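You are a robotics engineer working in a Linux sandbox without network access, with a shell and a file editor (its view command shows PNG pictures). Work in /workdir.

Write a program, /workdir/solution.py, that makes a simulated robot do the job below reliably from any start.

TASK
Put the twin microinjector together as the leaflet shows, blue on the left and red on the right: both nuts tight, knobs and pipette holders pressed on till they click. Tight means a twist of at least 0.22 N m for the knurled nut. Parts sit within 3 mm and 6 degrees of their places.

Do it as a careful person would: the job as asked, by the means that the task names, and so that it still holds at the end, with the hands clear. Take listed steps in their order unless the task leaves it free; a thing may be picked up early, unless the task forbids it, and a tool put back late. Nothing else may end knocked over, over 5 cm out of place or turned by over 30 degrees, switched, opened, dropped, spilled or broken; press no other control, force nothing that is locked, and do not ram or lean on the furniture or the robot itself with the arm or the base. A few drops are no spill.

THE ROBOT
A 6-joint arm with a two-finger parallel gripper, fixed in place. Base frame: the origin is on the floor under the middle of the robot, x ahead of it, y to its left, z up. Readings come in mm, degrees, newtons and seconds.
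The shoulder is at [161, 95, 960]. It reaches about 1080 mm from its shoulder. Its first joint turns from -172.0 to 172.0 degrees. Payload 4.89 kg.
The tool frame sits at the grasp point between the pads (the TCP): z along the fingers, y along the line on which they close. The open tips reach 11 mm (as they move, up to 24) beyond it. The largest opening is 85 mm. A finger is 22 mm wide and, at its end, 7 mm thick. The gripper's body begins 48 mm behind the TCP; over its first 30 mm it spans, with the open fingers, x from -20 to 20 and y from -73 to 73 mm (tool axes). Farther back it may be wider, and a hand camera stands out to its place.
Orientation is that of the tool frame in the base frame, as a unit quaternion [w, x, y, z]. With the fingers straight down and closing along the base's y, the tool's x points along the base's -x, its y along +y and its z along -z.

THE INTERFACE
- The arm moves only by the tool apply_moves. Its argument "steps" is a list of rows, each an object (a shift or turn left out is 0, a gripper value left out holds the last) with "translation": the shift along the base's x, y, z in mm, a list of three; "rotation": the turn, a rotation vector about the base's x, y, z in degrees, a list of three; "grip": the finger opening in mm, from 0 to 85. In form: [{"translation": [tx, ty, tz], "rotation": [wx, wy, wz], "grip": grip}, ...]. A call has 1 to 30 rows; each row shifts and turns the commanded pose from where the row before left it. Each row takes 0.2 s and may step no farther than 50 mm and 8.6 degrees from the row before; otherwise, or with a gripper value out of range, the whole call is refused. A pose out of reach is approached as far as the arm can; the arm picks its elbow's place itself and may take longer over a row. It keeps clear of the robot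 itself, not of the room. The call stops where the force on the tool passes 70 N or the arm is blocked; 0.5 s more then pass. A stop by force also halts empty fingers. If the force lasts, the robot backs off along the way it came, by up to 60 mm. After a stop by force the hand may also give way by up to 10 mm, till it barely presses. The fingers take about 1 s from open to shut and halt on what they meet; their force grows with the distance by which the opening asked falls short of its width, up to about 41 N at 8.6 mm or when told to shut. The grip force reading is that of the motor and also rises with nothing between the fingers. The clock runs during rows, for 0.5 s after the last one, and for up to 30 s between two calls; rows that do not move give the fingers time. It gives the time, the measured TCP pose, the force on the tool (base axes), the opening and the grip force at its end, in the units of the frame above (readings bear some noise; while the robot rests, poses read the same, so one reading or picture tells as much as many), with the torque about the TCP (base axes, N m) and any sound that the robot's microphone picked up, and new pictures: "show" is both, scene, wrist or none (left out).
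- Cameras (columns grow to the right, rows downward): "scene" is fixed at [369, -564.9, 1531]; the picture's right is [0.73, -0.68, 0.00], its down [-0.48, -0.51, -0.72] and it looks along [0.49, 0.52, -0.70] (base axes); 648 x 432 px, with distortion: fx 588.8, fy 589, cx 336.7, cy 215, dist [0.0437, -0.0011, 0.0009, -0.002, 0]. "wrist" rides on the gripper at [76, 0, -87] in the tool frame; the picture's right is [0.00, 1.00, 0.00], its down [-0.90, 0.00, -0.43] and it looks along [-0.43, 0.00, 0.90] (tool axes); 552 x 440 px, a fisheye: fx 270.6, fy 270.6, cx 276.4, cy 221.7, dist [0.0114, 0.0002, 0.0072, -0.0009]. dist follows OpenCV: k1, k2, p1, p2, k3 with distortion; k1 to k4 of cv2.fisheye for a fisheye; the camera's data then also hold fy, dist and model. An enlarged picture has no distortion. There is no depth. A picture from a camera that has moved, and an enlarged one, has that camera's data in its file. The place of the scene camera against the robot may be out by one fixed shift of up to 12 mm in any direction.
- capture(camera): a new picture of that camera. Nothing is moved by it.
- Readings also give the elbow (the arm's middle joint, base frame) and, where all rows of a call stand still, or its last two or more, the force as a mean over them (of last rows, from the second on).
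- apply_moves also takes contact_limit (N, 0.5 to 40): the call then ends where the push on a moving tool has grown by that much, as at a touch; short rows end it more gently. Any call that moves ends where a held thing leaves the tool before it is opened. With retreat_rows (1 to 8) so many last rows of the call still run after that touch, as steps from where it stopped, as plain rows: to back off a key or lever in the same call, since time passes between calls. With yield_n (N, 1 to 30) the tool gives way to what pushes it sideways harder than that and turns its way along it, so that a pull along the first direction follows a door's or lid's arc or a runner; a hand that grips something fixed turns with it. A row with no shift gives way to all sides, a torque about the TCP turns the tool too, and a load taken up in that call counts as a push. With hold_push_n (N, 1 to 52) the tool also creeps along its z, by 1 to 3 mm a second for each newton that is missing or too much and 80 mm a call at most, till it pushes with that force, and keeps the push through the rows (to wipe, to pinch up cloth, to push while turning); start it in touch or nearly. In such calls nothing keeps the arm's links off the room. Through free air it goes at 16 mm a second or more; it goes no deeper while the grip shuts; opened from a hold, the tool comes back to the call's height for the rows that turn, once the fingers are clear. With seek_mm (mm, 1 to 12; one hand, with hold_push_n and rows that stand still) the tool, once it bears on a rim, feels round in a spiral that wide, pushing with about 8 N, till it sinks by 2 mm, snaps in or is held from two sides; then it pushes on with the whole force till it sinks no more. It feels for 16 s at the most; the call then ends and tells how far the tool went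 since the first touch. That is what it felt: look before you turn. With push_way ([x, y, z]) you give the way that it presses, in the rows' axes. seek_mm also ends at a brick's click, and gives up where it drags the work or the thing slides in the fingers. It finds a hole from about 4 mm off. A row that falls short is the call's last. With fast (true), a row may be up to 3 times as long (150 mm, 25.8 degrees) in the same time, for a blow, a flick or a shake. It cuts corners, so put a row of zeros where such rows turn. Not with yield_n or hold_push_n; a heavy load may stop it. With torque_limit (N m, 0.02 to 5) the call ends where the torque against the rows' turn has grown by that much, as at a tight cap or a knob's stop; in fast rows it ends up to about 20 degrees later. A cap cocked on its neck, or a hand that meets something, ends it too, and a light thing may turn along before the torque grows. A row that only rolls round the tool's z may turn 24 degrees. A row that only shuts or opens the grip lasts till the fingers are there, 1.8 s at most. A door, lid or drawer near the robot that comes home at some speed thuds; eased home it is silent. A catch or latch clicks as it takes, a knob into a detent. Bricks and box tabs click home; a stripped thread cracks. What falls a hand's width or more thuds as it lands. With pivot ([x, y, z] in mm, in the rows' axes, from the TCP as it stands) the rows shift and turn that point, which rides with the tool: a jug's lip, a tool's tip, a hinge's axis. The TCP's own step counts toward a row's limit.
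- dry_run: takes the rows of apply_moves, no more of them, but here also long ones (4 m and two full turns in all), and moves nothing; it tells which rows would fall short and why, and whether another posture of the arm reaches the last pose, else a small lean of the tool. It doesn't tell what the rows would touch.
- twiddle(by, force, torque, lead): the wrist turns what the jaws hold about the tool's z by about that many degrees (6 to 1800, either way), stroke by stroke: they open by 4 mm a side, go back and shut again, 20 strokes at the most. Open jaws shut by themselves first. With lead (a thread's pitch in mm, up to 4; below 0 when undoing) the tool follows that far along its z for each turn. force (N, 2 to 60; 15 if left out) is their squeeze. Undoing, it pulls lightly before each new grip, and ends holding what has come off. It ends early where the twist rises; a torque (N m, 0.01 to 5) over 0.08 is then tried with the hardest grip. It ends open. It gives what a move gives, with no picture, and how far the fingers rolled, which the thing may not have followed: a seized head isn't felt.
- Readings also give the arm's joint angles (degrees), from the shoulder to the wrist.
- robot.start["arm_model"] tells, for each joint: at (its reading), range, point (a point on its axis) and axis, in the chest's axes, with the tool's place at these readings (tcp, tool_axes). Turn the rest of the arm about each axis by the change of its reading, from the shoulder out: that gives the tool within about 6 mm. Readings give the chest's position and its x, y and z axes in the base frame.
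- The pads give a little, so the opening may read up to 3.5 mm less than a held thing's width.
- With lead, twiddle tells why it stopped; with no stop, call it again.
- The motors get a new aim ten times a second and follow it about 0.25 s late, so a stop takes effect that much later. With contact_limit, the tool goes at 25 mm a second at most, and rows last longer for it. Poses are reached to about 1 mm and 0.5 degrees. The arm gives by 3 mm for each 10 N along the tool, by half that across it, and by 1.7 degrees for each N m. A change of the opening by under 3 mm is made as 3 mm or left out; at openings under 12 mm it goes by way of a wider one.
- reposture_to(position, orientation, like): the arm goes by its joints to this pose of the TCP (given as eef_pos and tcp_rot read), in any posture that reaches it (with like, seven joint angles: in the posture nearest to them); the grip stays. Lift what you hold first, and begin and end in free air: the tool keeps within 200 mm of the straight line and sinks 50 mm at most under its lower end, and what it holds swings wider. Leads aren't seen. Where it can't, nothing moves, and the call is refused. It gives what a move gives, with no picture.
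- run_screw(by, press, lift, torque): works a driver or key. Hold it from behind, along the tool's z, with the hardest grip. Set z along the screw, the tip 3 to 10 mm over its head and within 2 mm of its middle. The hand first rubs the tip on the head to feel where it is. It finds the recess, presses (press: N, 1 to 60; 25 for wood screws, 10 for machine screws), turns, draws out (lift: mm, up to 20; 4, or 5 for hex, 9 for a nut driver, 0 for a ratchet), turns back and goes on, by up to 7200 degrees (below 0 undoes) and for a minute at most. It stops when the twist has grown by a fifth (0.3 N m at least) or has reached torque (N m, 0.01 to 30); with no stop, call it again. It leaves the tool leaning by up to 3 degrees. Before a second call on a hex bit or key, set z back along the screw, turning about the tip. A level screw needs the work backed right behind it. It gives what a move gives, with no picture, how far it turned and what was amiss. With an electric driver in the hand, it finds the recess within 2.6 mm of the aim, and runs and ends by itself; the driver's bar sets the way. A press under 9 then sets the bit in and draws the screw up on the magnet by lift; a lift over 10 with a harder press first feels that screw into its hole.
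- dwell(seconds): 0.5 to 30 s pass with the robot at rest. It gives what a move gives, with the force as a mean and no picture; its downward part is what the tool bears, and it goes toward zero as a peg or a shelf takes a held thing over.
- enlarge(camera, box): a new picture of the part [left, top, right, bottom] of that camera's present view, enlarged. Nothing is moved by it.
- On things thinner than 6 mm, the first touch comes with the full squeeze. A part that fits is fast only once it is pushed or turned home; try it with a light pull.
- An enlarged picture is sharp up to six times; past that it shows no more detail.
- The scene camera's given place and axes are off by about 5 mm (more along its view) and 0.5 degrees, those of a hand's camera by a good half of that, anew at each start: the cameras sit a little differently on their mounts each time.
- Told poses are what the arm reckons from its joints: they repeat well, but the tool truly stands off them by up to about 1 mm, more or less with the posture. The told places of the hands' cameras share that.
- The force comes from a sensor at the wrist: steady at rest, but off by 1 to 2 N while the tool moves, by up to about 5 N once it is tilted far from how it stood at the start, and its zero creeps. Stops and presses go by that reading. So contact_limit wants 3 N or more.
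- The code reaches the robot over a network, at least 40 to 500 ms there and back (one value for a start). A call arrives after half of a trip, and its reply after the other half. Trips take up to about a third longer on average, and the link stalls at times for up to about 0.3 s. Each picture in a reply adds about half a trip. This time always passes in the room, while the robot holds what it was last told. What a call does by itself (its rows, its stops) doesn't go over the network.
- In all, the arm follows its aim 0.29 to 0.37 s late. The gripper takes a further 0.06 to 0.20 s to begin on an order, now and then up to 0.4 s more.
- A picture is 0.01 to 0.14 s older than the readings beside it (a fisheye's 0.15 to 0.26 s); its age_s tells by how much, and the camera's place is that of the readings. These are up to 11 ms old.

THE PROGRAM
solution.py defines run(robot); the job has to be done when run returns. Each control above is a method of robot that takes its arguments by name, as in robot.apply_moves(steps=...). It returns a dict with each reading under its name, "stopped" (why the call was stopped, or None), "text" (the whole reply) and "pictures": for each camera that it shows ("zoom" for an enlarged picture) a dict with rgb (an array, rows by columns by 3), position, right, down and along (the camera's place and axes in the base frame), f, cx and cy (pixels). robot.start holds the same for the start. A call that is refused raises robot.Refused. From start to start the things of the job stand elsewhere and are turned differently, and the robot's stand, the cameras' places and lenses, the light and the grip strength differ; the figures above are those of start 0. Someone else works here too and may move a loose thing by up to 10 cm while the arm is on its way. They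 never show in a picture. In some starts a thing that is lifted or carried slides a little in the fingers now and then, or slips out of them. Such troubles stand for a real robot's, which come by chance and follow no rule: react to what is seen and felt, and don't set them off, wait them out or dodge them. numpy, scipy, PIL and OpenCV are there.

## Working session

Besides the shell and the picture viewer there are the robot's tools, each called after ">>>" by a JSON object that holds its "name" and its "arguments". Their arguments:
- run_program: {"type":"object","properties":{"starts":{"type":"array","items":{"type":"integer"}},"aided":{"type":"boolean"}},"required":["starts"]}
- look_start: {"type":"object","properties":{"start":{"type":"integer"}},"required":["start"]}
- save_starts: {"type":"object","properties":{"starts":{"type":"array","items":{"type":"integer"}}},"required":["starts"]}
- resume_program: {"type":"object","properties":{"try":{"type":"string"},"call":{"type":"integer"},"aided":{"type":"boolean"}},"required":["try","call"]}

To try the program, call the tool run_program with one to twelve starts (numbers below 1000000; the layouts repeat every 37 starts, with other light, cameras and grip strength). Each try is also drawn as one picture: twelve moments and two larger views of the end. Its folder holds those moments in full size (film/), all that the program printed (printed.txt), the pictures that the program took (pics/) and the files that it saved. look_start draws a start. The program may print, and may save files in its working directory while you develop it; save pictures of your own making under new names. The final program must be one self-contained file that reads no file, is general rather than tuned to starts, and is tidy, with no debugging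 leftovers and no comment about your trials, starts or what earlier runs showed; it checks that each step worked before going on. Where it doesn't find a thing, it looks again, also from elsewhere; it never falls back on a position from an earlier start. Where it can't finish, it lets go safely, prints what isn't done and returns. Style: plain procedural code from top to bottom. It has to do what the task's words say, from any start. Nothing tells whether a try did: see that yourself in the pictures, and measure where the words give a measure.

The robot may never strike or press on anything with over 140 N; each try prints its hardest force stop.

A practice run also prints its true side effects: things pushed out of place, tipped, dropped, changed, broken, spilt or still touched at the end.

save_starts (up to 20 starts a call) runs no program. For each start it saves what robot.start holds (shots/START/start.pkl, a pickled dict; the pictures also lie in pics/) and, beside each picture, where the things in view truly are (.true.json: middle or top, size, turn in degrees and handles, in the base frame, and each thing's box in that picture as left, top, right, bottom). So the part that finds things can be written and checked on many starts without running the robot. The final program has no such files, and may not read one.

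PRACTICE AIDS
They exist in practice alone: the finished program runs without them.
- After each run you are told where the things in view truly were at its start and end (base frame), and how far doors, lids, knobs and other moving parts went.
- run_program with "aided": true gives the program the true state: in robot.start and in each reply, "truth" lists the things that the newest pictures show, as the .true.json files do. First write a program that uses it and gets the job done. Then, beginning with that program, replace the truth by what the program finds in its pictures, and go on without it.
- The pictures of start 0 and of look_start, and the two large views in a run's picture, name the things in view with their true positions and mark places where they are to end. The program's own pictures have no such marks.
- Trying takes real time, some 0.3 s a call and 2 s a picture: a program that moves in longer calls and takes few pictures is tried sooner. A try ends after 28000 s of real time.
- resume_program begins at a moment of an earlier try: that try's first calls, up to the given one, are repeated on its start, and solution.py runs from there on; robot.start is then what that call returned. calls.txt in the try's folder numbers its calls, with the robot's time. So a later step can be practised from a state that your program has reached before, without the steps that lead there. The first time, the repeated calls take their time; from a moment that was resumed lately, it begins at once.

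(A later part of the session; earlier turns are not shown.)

```bash
cd /workdir && ls && cat build.sh final.sh && wc -l src/*.py
```

```text
build.sh
cal0.py
cal12.npy
devlib.py
dv.py
ed.py
ex1.py
ex10.py
ex11.py
ex2.py
ex3.py
ex4.py
ex5.py
ex6.py
ex7.py
ex8.py
ex9.py
final.sh
grid.py
lg.sh
mkresume.py
mont.py
ms.py
pics
prof.py
runs
shots
solution.py
src
src_v1
src_v2
st.py
start0
t1.py
t10.py
t11.py
t12.py
t13.py
t14.py
t15.py
t16.py
t17.py
t18.py
t19.py
t2.py
t20.py
t3.py
t4.py
t5.py
t6.py
t7.py
t8.py
t9.py
x1.py
x2.py
cd /workdir; cat src/[a-y]_*.py src/zz_dev.py $1 > solution.py; python -c "import solution"
cd /workdir; cat src/[a-y]_*.py | grep -v -E '^\s*(log\(|DEV\[)' > solution.py; python -c "import solution"; grep -n -E "log\(|DEV|truth" solution.py | grep -v "np.log"; wc -l solution.py
  119 src/a_head.py
  252 src/b_vision.py
  218 src/c_arm.py
  121 src/d_look.py
  136 src/e_find.py
  146 src/f_grasp.py
  355 src/g_fit.py
   41 src/zz_dev.py
 1388 total
```

```bash
cd /workdir && cat src/a_head.py src/b_vision.py
```

```text
"""Assemble the twin microinjector as its leaflet shows.

The hand camera finds the base by its two coloured labels, is calibrated on them and then maps the loose parts by
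matching their outlines. Each part is looked at again, gripped, measured in the fingers, fitted by feel and checked.
Lengths are in mm, angles in degrees, forces in N. A part's pose is the middle of its foot and its axis. The kit's
frame has its origin on the table under the middle of the base, x towards the leaflet and y towards the blue side.
"""
from collections import Counter
from functools import lru_cache
from itertools import product
from types import SimpleNamespace

import cv2
import numpy as np
from scipy.optimize import least_squares
from scipy.spatial.transform import Rotation

UP = np.array([0.0, 0.0, 1.0])
SHOULDER = np.array([60.0, 0.0, 960.0])
TABLE = 735.0
SIDES = {"blue": 1, "red": -1}

# Where the kit's fixed features lie in its own frame; those of the base are given for the blue side.
BOARD, PLATE, STAND_FLOOR, STAND_TOP = 8.0, 30.0, 12.0, 29.3
BASE_HALVES = (55.0, 95.0)
LABEL_X, LABEL_Y = (-36.0, -24.0), (10.9, 57.1)
SPIGOT, SOCKET = (16.0, 48.0), (-34.0, 76.0)
BOARD_X, BOARD_Y = (-80.0, 230.0), (-380.0, 380.0)
HOLDER_STANDS = {"blue": (135.0, 315.0), "red": (105.0, -240.0)}
TUBES = [(90.0, 170.0), (40.0, -310.0)]
WALL_X, WALL_Y = 440.0, -655.0

# body: stacked cylinders (radius, from, to, bore); rims: circles (radius, height) that show as edges; soles: those
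# that show from below only; marks: circles drawn as dark lines; face: the stretch of the body that is gripped and
# bears the colour; score: how well a clear view of the part matches.
SHAPES = {
    "ring": dict(body=[(13.5, 0, 7, 6.4), (12.5, 7, 8, 7.5)], face=0, score=0.7,
                 rims=[(13.35, 0.8), (13.35, 6.8), (6.45, 6.8), (6.45, 0.9)], squash=0.94),
    "barrel": dict(body=[(14.6, 0, 3.4, 6.5), (11.5, 3.4, 62, 6.5)], face=1, score=0.4,
                   rims=[(14.5, 0), (14.5, 3.4), (11.2, 61.7)], marks=[(11.45, z) for z in range(20, 57, 6)]),
    "nut": dict(body=[(21.1, 0, 24, 17), (19.6, 24, 27, 12.3)], face=0, score=0.6,
                rims=[(21.1, 0.2), (19.45, 27), (12.6, 26.9)], soles=[(17.5, 0)]),
    "piston": dict(body=[(5.85, 0, 40, 0), (11, 40, 52, 0), (4.4, 52, 62, 0)], face=1, score=0.5,
                   rims=[(5.8, 1.2), (10.85, 39.9), (10.9, 51.1), (4.45, 51.9), (4.35, 61.2)]),
    "knob": dict(body=[(20.8, 0, 16.2, 0), (19.1, 16.2, 18, 0)], face=0, score=0.6,
                 rims=[(20.5, 0.1), (18.92, 18), (10.92, 18.25)], soles=[(19.5, 0), (4.9, 0.2)]),
    "holder": dict(body=[(3.45, 0, 18, 0), (6.55, 18, 50, 0), (1.9, 50, 82, 0), (2.9, 82, 92, 0)], face=1, score=0.45,
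                   rims=[(2.3, 0), (3.4, 1.1), (5.85, 18), (4.95, 50), (2.9, 81.7), (2.9, 91.1)]),
}
# In the leaflet's order. on: the part that takes it; mouth, rest, seat: the height of its foot where it enters, comes
# to bear and is home; pads: the stretch that the pads should cover; grip: the opening asked; push: the force.
FITS = {
    "ring": dict(at=SPIGOT, mouth=65, rest=46, seat=46, pads=(1.3, 8), grip=23.3, push=4),
    "barrel": dict(at=SPIGOT, mouth=65, rest=54, seat=54, pads=(26, 62), grip=18, push=6),
    "nut": dict(at=SPIGOT, on="barrel", mouth=94, rest=42, seat=35.8, pads=(9, 23), grip=0, push=4),
    "piston": dict(at=SPIGOT, on="barrel", mouth=116, rest=76, seat=76, pads=(41.5, 52), grip=0, push=22),
    "knob": dict(at=SPIGOT, on="piston", mouth=138, rest=128, seat=128, pads=(3, 16.5), grip=0, push=28),
    "holder": dict(at=SOCKET, mouth=50, rest=32, seat=32, pads=(22.5, 50), grip=0, push=40),
}
CLICKING = ("knob", "holder")
NUT_TORQUE, NUT_PITCH = 0.3, 2.0
STAND_OFF, HOVER = 65.0, 38.0
PARTS = {("ring", "orange"): 2, ("knob", "blue"): 1, ("knob", "red"): 1, ("piston", "blue"): 1, ("piston", "red"): 1,
         ("holder", "blue"): 1, ("holder", "red"): 1, ("nut", "plain"): 2, ("barrel", "plain"): 2}
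PAINTS = ["orange", "blue", "red", "plain"]
# Ways for a loose part to rest: (tilt, how many headings to try).
STANDING = [(0, 1)]
ANY_WAY = [(0, 1), (22, 8), (90, 24), (180, 1)]


class Trouble(Exception):
    """A step did not work out; the message says how."""


class Lost(Trouble):
    """Things are not where the map has them."""


def unit(v):
    return v / np.maximum(np.linalg.norm(v, axis=-1, keepdims=True), 1e-9)


def cross(a, b):
    return np.array([a[1] * b[2] - a[2] * b[1], a[2] * b[0] - a[0] * b[2], a[0] * b[1] - a[1] * b[0]], float)


def turn(axis, degrees):
    return Rotation.from_rotvec(np.asarray(axis, float) * degrees, degrees=True).as_matrix()


def angle(a, b):
    return np.degrees(np.arccos(np.clip(np.dot(a, b), -1, 1)))


def make_part(kind, paint, foot, axis=UP):
    return SimpleNamespace(kind=kind, paint=paint, foot=foot, axis=axis)


def height(kind):
    return SHAPES[kind]["body"][-1][2]


def middle(part):
    return part.foot + part.axis * height(part.kind) / 2


def upended(part):
    return make_part(part.kind, part.paint, part.foot + part.axis * height(part.kind), -part.axis)


def on_kit(kit, x, y, z):
    """Base-frame points from the kit's frame; kit is (x, y, turn, height of the table)."""
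    c, s = np.cos(np.radians(kit[2])), np.sin(np.radians(kit[2]))
    return np.stack(np.broadcast_arrays(kit[0] + c * x - s * y, kit[1] + s * x + c * y, kit[3] + z), -1)


def in_kit(kit, points):
    return (points - kit[[0, 1, 3]]) @ turn(UP, kit[2])


# ---------------------------------------------------------------- pictures and outline matching

def white_balance(rgb):
    """Gains that make the bright, pale parts of a picture grey."""
    pixels = cv2.blur(rgb, (5, 5)).reshape(-1, 3).astype(np.float32)
    pixels = pixels[(pixels.max(1) < 248) & (np.ptp(pixels, axis=1) < 0.3 * pixels.max(1))]
    white = np.median(pixels[pixels.sum(1) >= np.percentile(pixels.sum(1), 75)], 0)
    return white.mean() / white


def make_view(picture, mount, gripped=False):
    """A picture with its camera, corrected by the mounting error (shift and turn in the camera's axes)."""
    axes = np.stack([picture["right"], picture["down"], picture["along"]], 1)
    return SimpleNamespace(rgb=picture["rgb"], eye=picture["position"] + axes @ mount[:3], f=picture["f"],
                           axes=axes @ turn(mount[3:], 1), centre=np.array([picture["cx"], picture["cy"]]),
                           fisheye=picture["dist"] if picture.get("model") == "fisheye" else None,
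                           gripped=gripped, maps={})


def project(view, points):
    q = (points - view.eye) @ view.axes
    if view.fisheye is None:
        return view.f * q[..., :2] / q[..., 2:] + view.centre
    r = np.hypot(q[..., 0], q[..., 1]) + 1e-9
    t = np.arctan2(r, q[..., 2])
    t = t * np.polyval([*view.fisheye[::-1], 1], t * t)
    return view.f * q[..., :2] * (t / r)[..., None] + view.centre


def sample(image, pixels, outside=0):
    return cv2.remap(image, pixels.astype(np.float32), None, cv2.INTER_LINEAR, borderValue=(outside,) * 4)


def paint_masks(rgb):
    """How far each pixel has each of PAINTS, from 0 to 1."""
    r, g, b = cv2.split(cv2.GaussianBlur(rgb.astype(np.float32), (0, 0), 0.8))
    warm = np.clip(((r - np.maximum(g, b)) / (r + g + 20) - 0.12) / 0.1, 0, 1)
    yellow = np.clip(((g - b) / (np.abs(r - b) + 5) - 0.11) / 0.08, 0, 1)
    blue = np.clip(((b - r) / (b + r + 20) - 0.14) / 0.1, 0, 1)
    return cv2.merge([warm * yellow, blue, warm * (1 - yellow), 1 - np.maximum(warm, blue)])


def crest(strength, cos2, sin2, noise):
    """The crests of a strength picture, evened out in contrast, as vectors of twice their normal's angle."""
    half = np.arctan2(sin2, cos2) / 2
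    step = 2 * np.stack([np.cos(half), np.sin(half)], -1)
    grid = np.stack(np.meshgrid(np.arange(strength.shape[1]), np.arange(strength.shape[0])), -1)
    sharp = np.maximum(strength - (sample(strength, grid + step) + sample(strength, grid - step)) / 2, 0)
    sharp /= cv2.dilate(sharp, np.ones((3, 3))) + noise
    sharp[:3] = sharp[-3:] = sharp[:, :3] = sharp[:, -3:] = 0
    return [sharp * np.cos(2 * half), sharp * np.sin(2 * half)]


def feature_maps(view):
    """The edges and dark lines of a view, in 127ths, and its paints, in 255ths."""
    if not view.maps:
        image = cv2.GaussianBlur(np.log(view.rgb.astype(np.float32) + 25), (0, 0), 1.1)
        gx, gy = cv2.Sobel(image, -1, 1, 0) / 8, cv2.Sobel(image, -1, 0, 1) / 8
        xx, xy, yy = (gx * gx).mean(2), (gx * gy).mean(2), (gy * gy).mean(2)
        slope = np.sqrt(np.hypot(xx - yy, 2 * xy))
        edges = crest(slope, xx - yy, 2 * xy, 0.008)
        xx, xy, yy = (cv2.Sobel(image.mean(2), -1, *order) / 4 for order in ((2, 0), (1, 1), (0, 2)))
        valley = np.maximum((xx + yy + np.hypot(xx - yy, 2 * xy)) / 2 - 0.5 * slope, 0)
        view.maps["lines"] = np.int8(np.rint(127 * cv2.merge(edges + crest(valley, xx - yy, 2 * xy, 0.008))))
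        view.maps["paints"] = np.uint8(255 * cv2.GaussianBlur(paint_masks(view.rgb), (0, 0), 1.5)[::2, ::2])
    return view.maps["lines"], view.maps["paints"]


def lines_at(view, pixels, blur):
    """The edge and dark-line vectors at some pixels, spread by blur pixels. The maps are kept in bytes to save memory."""
    blur = 2 ** (max(round(2 * np.log2(blur)), -1) / 2)
    step = 2 if blur > 1.5 else 1
    if blur not in view.maps:
        lines = cv2.GaussianBlur(feature_maps(view)[0] * np.float32(np.hypot(blur, 1) / 127), (0, 0), blur)[::step, ::step]
        squares = lines * lines
        damping = 127 / np.sqrt(np.sqrt(1 + (squares[..., ::2] + squares[..., 1::2]) ** 2))
        view.maps[blur] = np.uint8(128.5 + lines * np.repeat(damping, 2, 2))
    return (sample(view.maps[blur], pixels / step, 128) - np.float32(128)) / 127


def paint_at(view, pixels, paint):
    return sample(feature_maps(view)[1], pixels / 2)[..., PAINTS.index(paint)] / 255


def in_picture(view, pixels):
    return ((pixels > 3) & (pixels < np.array(view.rgb.shape[1::-1]) - 4)).all(-1)


@lru_cache(None)
def outline_model(kind, gripped):
    """Sample points of a shape, with x towards the eye, and which of them show from each elevation."""
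    shape = SHAPES[kind]
    rows = []
    for role in ("rim", "sole", "mark"):
        for r, z in shape.get(role + "s", []):
            count = 4 * int(3 + r / 4)
            for a in (np.arange(count) + 0.5) * 2 * np.pi / count:
                size = r * 2 * np.pi / count
                rows.append((role, r * np.cos(a), r * np.sin(a), z, -size * np.sin(a), size * np.cos(a), 0))
    for r, z0, z1, _ in shape["body"]:
        count = int((z1 - z0) / 4.5)
        rows += [("side", 0, y, z0 + (k + 0.5) * (z1 - z0) / count, 0, 0, (z1 - z0) / count)
                 for k in range(count) for y in (-r, r)]
    r, z0, z1, _ = shape["body"][shape["face"]]
    for a in np.radians(np.arange(15, 360, 30)):
        rows += [("paint", k * r * np.cos(a), k * r * np.sin(a), z, 0, 0, 0)
                 for k, z in ((0.78, z0), (1, (z0 + z1) / 2), (0.78, height(kind) if shape["face"] == 0 else z1))]
    role = np.array([row[0] for row in rows])
    numbers = np.array([row[1:] for row in rows], np.float32)
    points, tangents = numbers[:, :3], numbers[:, 3:]
    shown = []
    for elevation in np.radians(np.arange(-90, 96, 5)):
        eye = 250 * np.array([np.cos(elevation), 0, np.sin(elevation)]) + UP * height(kind) / 2
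        ray = points[:, None] + unit(eye - points)[:, None] * np.arange(2, 90, 1.0)[:, None]
        radius, z = np.hypot(ray[..., 0], ray[..., 1]), ray[..., 2]
        hidden = (role == "sole") & (elevation > -0.1)
        for r, z0, z1, bore in shape["body"][:1 if kind == "barrel" else None]:
            hidden |= ((radius < r - 0.3) & (radius > (bore + 0.3 if bore else -1)) & (z > z0) & (z < z1)).any(1)
        faint = (points[:, 0] < 0) & (kind == "barrel")
        shown.append(~hidden * np.where(faint, 0.5, 1))
    if gripped:
        r, z0, z1, _ = shape["body"][shape["face"]]
        shown = np.array(shown) * ((np.abs(points[:, 1]) < r - 1.4) | (points[:, 2] < z0 - 1) | (points[:, 2] > z1 + 1) | (role == "paint"))
        points[:, 1] *= shape.get("squash", 1)
    return role, points, tangents, np.array(shown, np.float32)


def outline(view, kind, feet, axes):
    """For many poses of a shape: the pixels of its sample points, their tangents, and how far they show."""
    role, points, tangents, shown = outline_model(kind, view.gripped)
    feet, axes = ((feet - view.eye) @ view.axes).astype(np.float32), (axes @ view.axes).astype(np.float32)
    towards = -(feet + axes * np.float32(height(kind) / 2))
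    along = (towards * axes).sum(1)
    across = towards - axes * along[:, None] + np.float32(1e-3)
    distance = np.linalg.norm(across, axis=1)
    frame = np.stack([unit(across), np.cross(axes, unit(across)), axes], 1)
    local = np.repeat(points[None], len(feet), 0)
    side = role == "side"
    grazing = np.minimum(np.abs(points[side, 1]) / distance[:, None], 1)
    local[:, side, 0] = np.abs(points[side, 1]) * grazing
    local[:, side, 1] *= np.sqrt(1 - grazing ** 2)
    q, t = local @ frame + feet[:, None], tangents @ frame
    flat = q[..., :2] / q[..., 2:]
    level = (np.degrees(np.arctan2(along, distance)) + 90) / 5
    low, share = level.astype(int), (level % 1)[:, None]
    weight = shown[low] * (1 - share) + shown[low + 1] * share
    return flat * np.float32(view.f) + view.centre.astype(np.float32), t[..., :2] - flat * t[..., 2:], weight


def agreement(pairs, tangents):
    """How well sampled edge vectors run along the given tangents, and the tangents' lengths."""
    tx, ty = tangents[..., 0], tangents[..., 1]
    square = tx * tx + ty * ty + 1e-9
    return (pairs[..., 0] * (ty * ty - tx * tx) - pairs[..., 1] * 2 * tx * ty) / square, np.sqrt(square)


def part_score(views, kind, paint, feet, axes, slack):
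    """How well the views show such a part at each pose, from 0 to 1, with edges up to slack mm off."""
    role = outline_model(kind, False)[0]
    total, cover = np.zeros(len(feet)), np.zeros(len(feet))
    middles = feet + axes * height(kind) / 2
    for view in views:
        chosen = np.flatnonzero(in_picture(view, project(view, middles)))
        for batch in (chosen[k:k + 2000] for k in range(0, len(chosen), 2000)):
            pixels, tangents, weight = outline(view, kind, feet[batch], axes[batch])
            found = lines_at(view, pixels, slack * view.f / np.median((middles[chosen] - view.eye) @ view.axes[:, 2]))
            match, length = agreement(np.where((role == "mark")[:, None], found[..., 2:], found[..., :2]), tangents)
            length *= weight / (length * weight).sum(1, keepdims=True)
            patch = weight[:, role == "paint"] + 1e-3
            colour = paint_at(view, pixels[:, role == "paint"], paint)
            total[batch] += (match * length).sum(1) * np.clip((colour * patch).sum(1) / patch.sum(1) / 0.6, 0.05, 1)
            cover[batch] += (length * in_picture(view, pixels)).sum(1)
    return total / np.maximum(cover, min(len(views), 3) * 0.9)


def climb(score, start, steps, slacks, count=240):
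    """Maximise score(trials, slack) by drawing trials round the best ones; the rows of steps span the search."""
    random = np.random.default_rng(0)
    steps = np.array(steps, float)
    centre, spread = np.zeros(len(steps)), np.eye(len(steps))
    for slack in slacks:
        for _ in range(5):
            draws = centre + random.standard_normal((count, len(steps))) @ np.linalg.cholesky(spread).T
            best = draws[np.argsort(-score(start + draws @ steps, slack))[:count // 8]]
            spread = 0.3 * spread + 0.8 * (best - centre).T @ (best - centre) / len(best)
            centre = best.mean(0)
    result = start + centre @ steps
    return result, score(result[None], slacks[-1])[0]


def fit_part(views, part, shifts, tilts, slacks=(1.5, 0.8, 0.4, 0.25), doubt=None):
    """The part at the nearby pose that suits the views best; doubt(feet, axes) is taken off the score."""
    half = height(part.kind) / 2

    def score(trials, slack):
        axes = unit(trials[:, 3:])
        feet = trials[:, :3] - axes * half
        return part_score(views, part.kind, part.paint, feet, axes, slack) - (doubt(feet, axes) if doubt else 0)

    steps = [[*v, 0, 0, 0] for v in shifts] + [[0, 0, 0, *np.radians(v)] for v in tilts]
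    best, _ = climb(score, np.r_[middle(part), part.axis], steps, slacks)
    axis = unit(best[3:])
    found = make_part(part.kind, part.paint, best[:3] - axis * half, axis)
    found.score = seen(views, found)
    return found


def seen(views, part, slack=0.6):
    return part_score(views, part.kind, part.paint, part.foot[None], part.axis[None], slack)[0]


def fit_labels(view, kit, reach, rise=0.0):
    """The kit pose that suits the labels in a view best, sought about reach mm round kit, and its score."""
    (x0, x1), (y0, y1) = LABEL_X, LABEL_Y
    rows = [(x, y * side, 0, 1) for side in (1, -1) for x in (x0, x1) for y in np.linspace(y0 + 2, y1 - 2, 12)]
    rows += [(x, y * side, 1, 0) for side in (1, -1) for y in (y0, y1) for x in np.linspace(x0 + 2, x1 - 2, 6)]
    x, y, dx, dy = np.array(rows).T
    inside = np.linspace(y0 + 4, y1 - 4, 5)

    def score(trials, slack):
        blur = slack * view.f / np.linalg.norm(on_kit(kit, x0, 0, PLATE) - view.eye)
        kits = trials.T[..., None]
        here, ahead = (project(view, on_kit(kits, x + k * dx, y + k * dy, PLATE)) for k in (0, 1))
        edges = agreement(lines_at(view, here, blur), ahead - here)[0].mean(1)
        colour = sum(paint_at(view, project(view, on_kit(kits, (x0 + x1) / 2, inside * side, PLATE)), paint).mean(1)
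                     for paint, side in SIDES.items()) / 2
        return edges * (0.5 + 0.5 * colour) + 0.2 * (colour - 1)

    steps = np.diag([reach, reach, reach * 0.7, rise])[:4 if rise else 3]
    return climb(score, kit, steps, [v for v in (3, 1.5, 0.7) if v <= reach] + [0.4, 0.3])


def spot_labels(view):
    """Rough kit poses from pairs of a blue and a red patch that lie like the labels on a pale plate."""
    x, y = np.meshgrid(np.arange(-450, 451, 1.5), np.arange(-450, 451, 1.5))
    ground = np.stack([x + view.eye[0], y + view.eye[1], np.full_like(x, TABLE + PLATE)], -1)
    masks = paint_masks(sample(view.rgb, project(view, ground)))
    patches = []
    for paint in SIDES:
        _, _, stats, centres = cv2.connectedComponentsWithStats(np.uint8(masks[..., PAINTS.index(paint)] > 0.4))
        areas = stats[:, cv2.CC_STAT_AREA] * 1.5 ** 2
        patches.append(centres[(areas > 200) & (areas < 1000)] * 1.5 - 450 + view.eye[:2])
    kits = []
    for blue, red in product(*patches):
        if abs(np.linalg.norm(blue - red) - sum(LABEL_Y)) < 7:
            yaw = np.degrees(np.arctan2(red[0] - blue[0], blue[1] - red[1]))
            kit = np.r_[on_kit([*(blue + red) / 2, yaw, TABLE], -np.mean(LABEL_X), 0, 0)[:2], yaw, TABLE]
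            plate, board = (sample(view.rgb, project(view, on_kit(kit, *np.meshgrid(xs, ys), z)))[..., 0]
                            for xs, ys, z in (([-12, 45], [-15, 0, 15], PLATE), ([90, 130], [-90, -30, 30, 90], BOARD)))
            kits.append((np.median(plate) / (np.median(board) + 5), kit))
    return [kit for contrast, kit in sorted(kits, key=lambda entry: -entry[0]) if contrast > 1.2]
```

```bash
cd /workdir && cat src/c_arm.py src/d_look.py
```

```text
# ---------------------------------------------------------------- the arm, the hand and what stands in their way

def wrist_frame(p, z):
    """For a tool at p pointing along z: the arm's sideways axis and the tool's x at zero roll."""
    offset = p - 242 * z - SHOULDER
    swing = np.arctan2(offset[1], offset[0]) - np.arcsin(min(133.5 / np.hypot(offset[0], offset[1]), 1))
    sideways = np.array([-np.sin(swing), np.cos(swing), 0])
    return sideways, unit(cross(sideways, z))


def tool_roll(p, R):
    x = wrist_frame(p, R[:, 2])[1]
    return np.degrees(np.arctan2(R[:, 0] @ cross(R[:, 2], x), R[:, 0] @ x))


def tool_axes(yaw, lean):
    """The tool pointing down, then leant towards the heading yaw; the camera is on its near side."""
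    return turn(UP, yaw) @ turn([0, 1, 0], -lean) @ np.diag([-1.0, 1.0, -1.0])


def wrist_points(p, R):
    """Points along the wrist, ending on the forearm, in the plane of the shoulder."""
    sideways, x = wrist_frame(p, R[:, 2])
    wrist = p - 242 * R[:, 2]
    return np.array([p - 190 * R[:, 2], wrist] + [wrist + 99.7 * x - k * sideways for k in (0, 67, 133.5)])


def reachable(p, R, stretch=806):
    sideways = wrist_frame(p, R[:, 2])[0]
    return (260 < np.linalg.norm(wrist_points(p, R)[-1] - SHOULDER) < stretch and abs(R[:, 2] @ sideways) < 0.85
            and R[:, 2] @ cross(sideways, UP) > -0.75 and abs(tool_roll(p, R)) < 165)


def fingertip(gap):
    """How far the tips reach beyond the TCP at an opening."""
    return np.sqrt(56.7 ** 2 - (gap / 2 - 5.5) ** 2) - 32


@lru_cache(None)
def hand_points(gap):
    """Points on the hand's skin in the tool frame: pads, fingers, links, body, cable box and camera."""
    y, tip = gap / 2, fingertip(gap)
    boxes = [((-11, 11), (y, y + 7.5), (tip - 38, tip), 4), ((-7.5, 7.5), (y + 7.5, y + 13.5), (tip - 42, tip - 6.5), 6),
             ((-14, 14), (y + 2, y + 33), (tip - 58, tip - 44), 8), ((-19.5, 19.5), (18, 63 + y / 4), (-100, tip - 56), 12),
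             ((-19.5, 19.5), (0, 20), (-99, -48.5), 8), ((-36, 36), (0, 36), (-155, -99), 15),
             ((-54, -30), (0, 15), (-123, -82), 12), ((30, 98), (0, 14), (-117, -82), 12)]
    points = []
    for *spans, step in boxes:
        grid = np.array(list(product(*(np.linspace(a, b, int(np.ceil((b - a) / step)) + 1) for a, b in spans))))
        points.append(grid[(np.isclose(grid, grid.min(0)) | np.isclose(grid, grid.max(0))).any(1)])
    return np.vstack(points + [block * [1, -1, 1] for block in points])


def frame_along(axis):
    across = unit(cross(axis, UP if abs(axis[2]) < 0.9 else [0, 1, 0]))
    return np.stack([across, cross(axis, across), axis], 1)


def part_points(part):
    """Points on the skin of a part."""
    around = np.radians(np.arange(0, 360, 20))
    local = [(r * np.cos(a), r * np.sin(a), z) for r, z0, z1, _ in SHAPES[part.kind]["body"]
             for z in np.linspace(z0, z1, int((z1 - z0) / 10) + 2) for a in around]
    return part.foot + np.array(local) @ frame_along(part.axis).T


def part_solids(part, margin):
    """A solid is (middle, axes, half sizes, is round, the margin wanted round it)."""
    return [(part.foot + part.axis * (z0 + z1) / 2, frame_along(part.axis), (r, r, (z1 - z0) / 2), True, margin)
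            for r, z0, z1, _ in SHAPES[part.kind]["body"]]


def fixed_solids(kit, base):
    """The table and the board, then the base, the stands, the leaflet and the walls behind and beside it."""
    def block(frame, xs, ys, zs, margin):
        halves = np.ptp([xs, ys, zs], 1) / 2
        return on_kit(frame, *np.mean([xs, ys, zs], 1)), turn(UP, frame[2]), halves, False, margin

    def post(frame, x, y, radius, top, margin):
        return on_kit(frame, x, y, top / 2), np.eye(3), (radius, radius, top / 2), True, margin

    far = (-2000, 2000)
    solids = [block(kit, far, far, (-400, 0), 0.9), block(kit, BOARD_X, BOARD_Y, (-20, BOARD), 0.9),
              block(base, *np.outer(BASE_HALVES, (-1, 1)), (0, PLATE), 2),
              (on_kit(kit, 352, -20, 112), turn(UP, kit[2]) @ turn([0, 1, 0], 29), (42, 212, 152), False, 10),
              block(kit, (WALL_X, 2000), far, far, 10), block(kit, far, (-2000, WALL_Y), far, 10)]
    solids += [post(kit, x, y, 10, 52, 3) for x, y in TUBES]
    solids += [post(kit, x, y, 9, STAND_TOP, 1) for x, y in HOLDER_STANDS.values()]
    for side in SIDES.values():
        solids += [post(base, x, y * side, radius, top, margin) for (x, y), radius, top, margin in
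                   ((SPIGOT, 16.5, 46, 0.5), (SPIGOT, 6, 65, 0.5), (SOCKET, 9, 50, 1.5))]
    return solids


def known_solids(job, without=None):
    return [solid for parts, margin in ((job.loose, 2.5), (job.fitted.values(), 1))
            for part in parts if part is not without for solid in part_solids(part, margin)]


def as_arrays(solids):
    return [np.array(column) for column in zip(*solids)]


def obstacles(job, without=None, extra=()):
    """All that is known to stand about; while the parts are not mapped, also a slab as tall as any of them."""
    slab = [] if job.mapped else [(on_kit(job.kit, 0, 0, 0), np.eye(3), (2000, 2000, 105), False, 0)]
    return as_arrays(fixed_solids(job.kit, job.base) + known_solids(job, without) + slab + list(extra))


def gaps(points, solids):
    """For each solid and point, the distance between them beyond the solid's margin."""
    middles, axes, halves, rounds, margins = solids
    x, y, z = (np.abs(np.float32(way @ points.T - np.sum(way * middles, 1)[:, None])) for way in np.moveaxis(axes, 2, 0))
    x[rounds], y[rounds] = np.sqrt(x[rounds] ** 2 + y[rounds] ** 2), -1e4
    x, y, z = (values - np.float32(halves[:, k, None]) for k, values in enumerate((x, y, z)))
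    outside = np.sqrt(sum(np.maximum(values, 0) ** 2 for values in (x, y, z)))
    return outside + np.minimum(np.maximum(np.maximum(x, y), z), 0) - np.float32(margins[:, None])


def clearance(p, R, skin, solids):
    """The least room round the wrist and the given points of the tool frame."""
    return min(gaps(p + skin @ R.T, solids).min(), gaps(wrist_points(p, R), solids).min() - 65)


def carried(job, p=None, R=None):
    """The held part in the base frame, with the tool as it stands or at the given pose."""
    p, R = (job.p, job.R) if p is None else (p, R)
    return make_part(job.held.kind, job.held.paint, p + R @ job.held.foot, R @ job.held.axis)


def glide(start, end, step):
    """Poses on the way from start to end, the end included, that keep the last joint within its range."""
    (p0, R0), (p1, R1) = start, end
    roll0, roll1 = tool_roll(p0, R0), tool_roll(p1, R1)
    fewest = int(max(np.linalg.norm(p1 - p0) / step, abs(roll1 - roll0) / 8, angle(R0[:, 2], R1[:, 2]) / 8)) + 1
    for count in range(fewest, fewest + 120):
        poses = []
        for share in np.linspace(0, 1, count + 1):
            p, z = p0 + share * (p1 - p0), unit(R0[:, 2] + share * (R1[:, 2] - R0[:, 2]))
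            x = turn(z, roll0 + share * (roll1 - roll0)) @ wrist_frame(p, z)[1]
            poses.append((p, np.stack([x, cross(z, x), z], 1)))
        if all(np.linalg.norm(row["rotation"]) < 8.4 for row in rows_along(poses)):
            return poses[1:]
    raise Trouble("the wrist would have to whip round")


def rows_along(poses):
    return [{"translation": (p1 - p0).tolist(), "rotation": Rotation.from_matrix(R1 @ R0.T).as_rotvec(True).tolist()}
            for (p0, R0), (p1, R1) in zip(poses, poses[1:])]


def note(job, reply):
    """Keep what a reply tells of the arm."""
    job.reply, job.p = reply, np.array(reply["eef_pos"], float)
    job.R = Rotation.from_quat(np.roll(reply["tcp_rot"], -1)).as_matrix()
    job.force = np.array(reply.get("mean force", reply["wrist_force"]), float)
    job.clicked = job.clicked or any(sound in str(reply.get("heard")) for sound in ("snap", "click"))
    return reply


def send(job, rows, rest=1, **options):
    """Run rows and let the arm settle; returns why it stopped early, if it did."""
    rows = rows + [{}] * rest
    for k in range(0, len(rows), 30):
        goal = job.p + sum(np.array(row.get("translation", 0)) for row in rows[k:k + 30])
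        reply = note(job, job.robot.apply_moves(steps=rows[k:k + 30], **options))
        if reply["stopped"] or np.linalg.norm(job.p - goal) > 12:
            return reply["stopped"] or "the arm fell short"
    return None


def shift(job, way, step=40, **options):
    """A straight move in rows of about step mm."""
    count = int(np.linalg.norm(way) / step) + 1
    return send(job, [{"translation": (way / count).tolist()}] * count, **options)


def set_grip(job, gap):
    job.gap = int(round(gap))
    send(job, [{"grip": float(gap)}], rest=0)


def skin_of(job):
    return np.vstack([hand_points(job.gap)] + ([part_points(job.held)] if job.held else []))


def route(job, p, R, step):
    """Poses that lead to a goal, rising only as high as it takes to pass all that stands about."""
    solids, skin = obstacles(job), skin_of(job)
    wanted = min(12, clearance(p, R, skin, solids) - 0.5)
    inward = unit((SHOULDER - (job.p + p) / 2) * [1, 1, 0])
    for level, pull in product(np.arange(min(job.p[2], p[2]), job.kit[3] + 460, 15), (0, 50, 120)):
        corners = [(job.p, job.R)] + [(q + (UP + inward * pull / 200) * max(level - q[2], 0), axes)
                                      for q, axes in ((job.p, job.R), (p, R))] + [(p, R)]
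        if all(reachable(*pose, 812) and clearance(*pose, skin, solids) > wanted
               for pose in [corners[1]] + glide(corners[1], corners[2], 15)):
            legs = [glide(a, b, step) + [b] for a, b in zip(corners, corners[1:]) if not np.allclose(a[0], b[0])
                    or not np.allclose(a[1], b[1])]
            return corners[:1] + [pose for leg in legs for pose in leg]
    raise Trouble("there is no free way for the hand")


def travel(job, p, R):
    """Go to a pose through free air."""
    for _ in range(3):
        stop = send(job, rows_along(route(job, p, R, 30 if job.held else 48)))
        if stop:
            raise Trouble(f"the move was cut short: {stop}")
        if np.linalg.norm(job.p - p) < 4:
            return
    raise Trouble("the arm does not get to where it is sent")


def stand_clear(job):
    """Take the hand up, well clear of all that stands on the table."""
    travel(job, on_kit(job.kit, -60, 0, 330), tool_axes(job.kit[2], 0))


# ---------------------------------------------------------------- looking about

def hand_camera(job):
    """The hand camera's data for the pose at which the tool stands."""
    camera = dict(job.camera, position=job.p + job.R @ job.camera["position"])
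    camera.update({name: job.R @ job.camera[name] for name in ("right", "down", "along")})
    return camera


def balanced(job, picture):
    return dict(picture, rgb=np.uint8(np.minimum(picture["rgb"] * job.gains, 255)))


def zoom(job, point, width):
    """An enlarged picture, about width pixels of the hand camera wide, round a point."""
    column, row = project(make_view(hand_camera(job), job.mount), point)
    rows, columns = job.camera["rgb"].shape[:2]
    left, top = int(np.clip(column - width / 2, 0, columns - width)), int(np.clip(row - width / 2, 0, rows - width))
    reply = job.robot.enlarge(camera="wrist", box=[left, top, left + width, top + width])
    return balanced(job, reply["pictures"]["zoom"])


def look(job, point, yaw, slant, distance, width, row=130):
    """Picture a point from a heading relative to the kit, slant degrees off plumb, so that it shows in that row."""
    off_axis = (row - job.camera["cy"]) / job.camera["f"]
    ray = job.camera["along"] * np.cos(off_axis) + job.camera["down"] * np.sin(off_axis)
    solids = obstacles(job)
    for farther, flatter, straighter in product((1, 1.2, 1.5), (0, 8, 16, 24, -10), (1, 0.6)):
        R = tool_axes(job.kit[2] + yaw * straighter, slant + flatter - angle(ray, UP))
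        p = point - R @ (job.camera["position"] + ray * distance * farther)
        if reachable(p, R, 800) and clearance(p, R, skin_of(job), solids) > 10:
            travel(job, p, R)
            return zoom(job, point, int(width / farther))
    return None


def views_of(job, point, yaws, slant, distance, width):
    pictures = [look(job, point, yaw, slant, distance, width) for yaw in yaws]
    return [make_view(picture, job.mount) for picture in pictures if picture]


def find_base(job):
    """Sweep the table from high up until the labels of the base are seen; returns its pose."""
    for radius, heading in product((600, 500, 700), (-20, 5, -40, 30, 55)):
        p = SHOULDER + turn(UP, heading) @ [radius, 0, 130]
        send(job, rows_along([(job.p, job.R)] + glide((job.p, job.R), (p, tool_axes(heading, 0)), 48)), rest=2)
        picture = job.robot.capture(camera="wrist")["pictures"]["wrist"]
        job.gains = white_balance(picture["rgb"])
        for kit in spot_labels(make_view(balanced(job, picture), job.mount)):
            kit, score = fit_labels(make_view(zoom(job, on_kit(kit, LABEL_X[0], 0, PLATE), 160), job.mount), kit, 6, 6)
            if score > 0.45:
                return kit
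    raise Trouble("the base is not to be seen")


def label_corners(kit):
    return np.array([on_kit(kit, x, y * side, PLATE) for x in LABEL_X for y in LABEL_Y for side in (1, -1)])


def sight_labels(job):
    """Pictures of the labels from several sides, each with the pixels of the labels' corners."""
    sightings = []
    for yaw, slant, distance, row in ((0, 20, 300, 130), (-55, 8, 250, 90), (-45, 38, 270, 200), (0, 25, 235, 215),
                                      (45, 38, 270, 200), (55, 8, 250, 90)):
        picture = look(job, on_kit(job.kit, LABEL_X[0], 0, PLATE), yaw, slant, distance, 48000 // distance, row)
        if picture:
            view = make_view(picture, job.mount)
            kit, score = fit_labels(view, job.kit, 5, 4)
            if score > 0.5:
                job.kit = job.base = kit
                sightings.append((picture, project(view, label_corners(kit))))
    return sightings


def calibrate(job):
    """Find the kit, then work out its exact pose and how the hand camera sits on its mount."""
    for _ in range(3):
        job.kit = job.base = find_base(job)
        sightings = sight_labels(job)
        if len(sightings) >= 3:
            break
        stand_clear(job)
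    else:
        raise Trouble("the labels of the base cannot be measured")

    def misfit(x):
        errors = [project(make_view(picture, x[:6]), label_corners(x[6:])) - pixels for picture, pixels in sightings]
        return np.r_[np.ravel(errors) / 2, x[:3] / 2.5, x[3:6] / 0.3, 4 * np.arctan((x[9] - TABLE) / 1.5)]

    best = least_squares(misfit, np.r_[job.mount, job.kit]).x
    job.mount, job.kit, job.base = best[:6], best[6:], best[6:]


def move_base(job, base):
    """Take note of a new pose of the base; what is fitted to it goes along."""
    for part in job.fitted.values():
        part.foot = on_kit(base, *in_kit(job.base, part.foot))
    job.base = base


def measure_base(job):
    """Bring the base's pose up to date from a picture of its labels; tells whether they showed."""
    view = make_view(zoom(job, on_kit(job.base, LABEL_X[0], 0, PLATE), 200), job.mount)
    base, score = fit_labels(view, job.base, 2)
    log("base", score, base - job.base)
    if score > 0.4:
        move_base(job, base)
    return score > 0.4


def base_has_moved(job):
    """Look for the base afresh, from high up."""
    stand_clear(job)
    base = np.r_[find_base(job)[:3], job.kit[3]]
    moved = np.linalg.norm(label_corners(base) - label_corners(job.base), axis=1).max() > 2.5
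    log("refound", base - job.base)
    if moved:
        move_base(job, base)
    return moved
```

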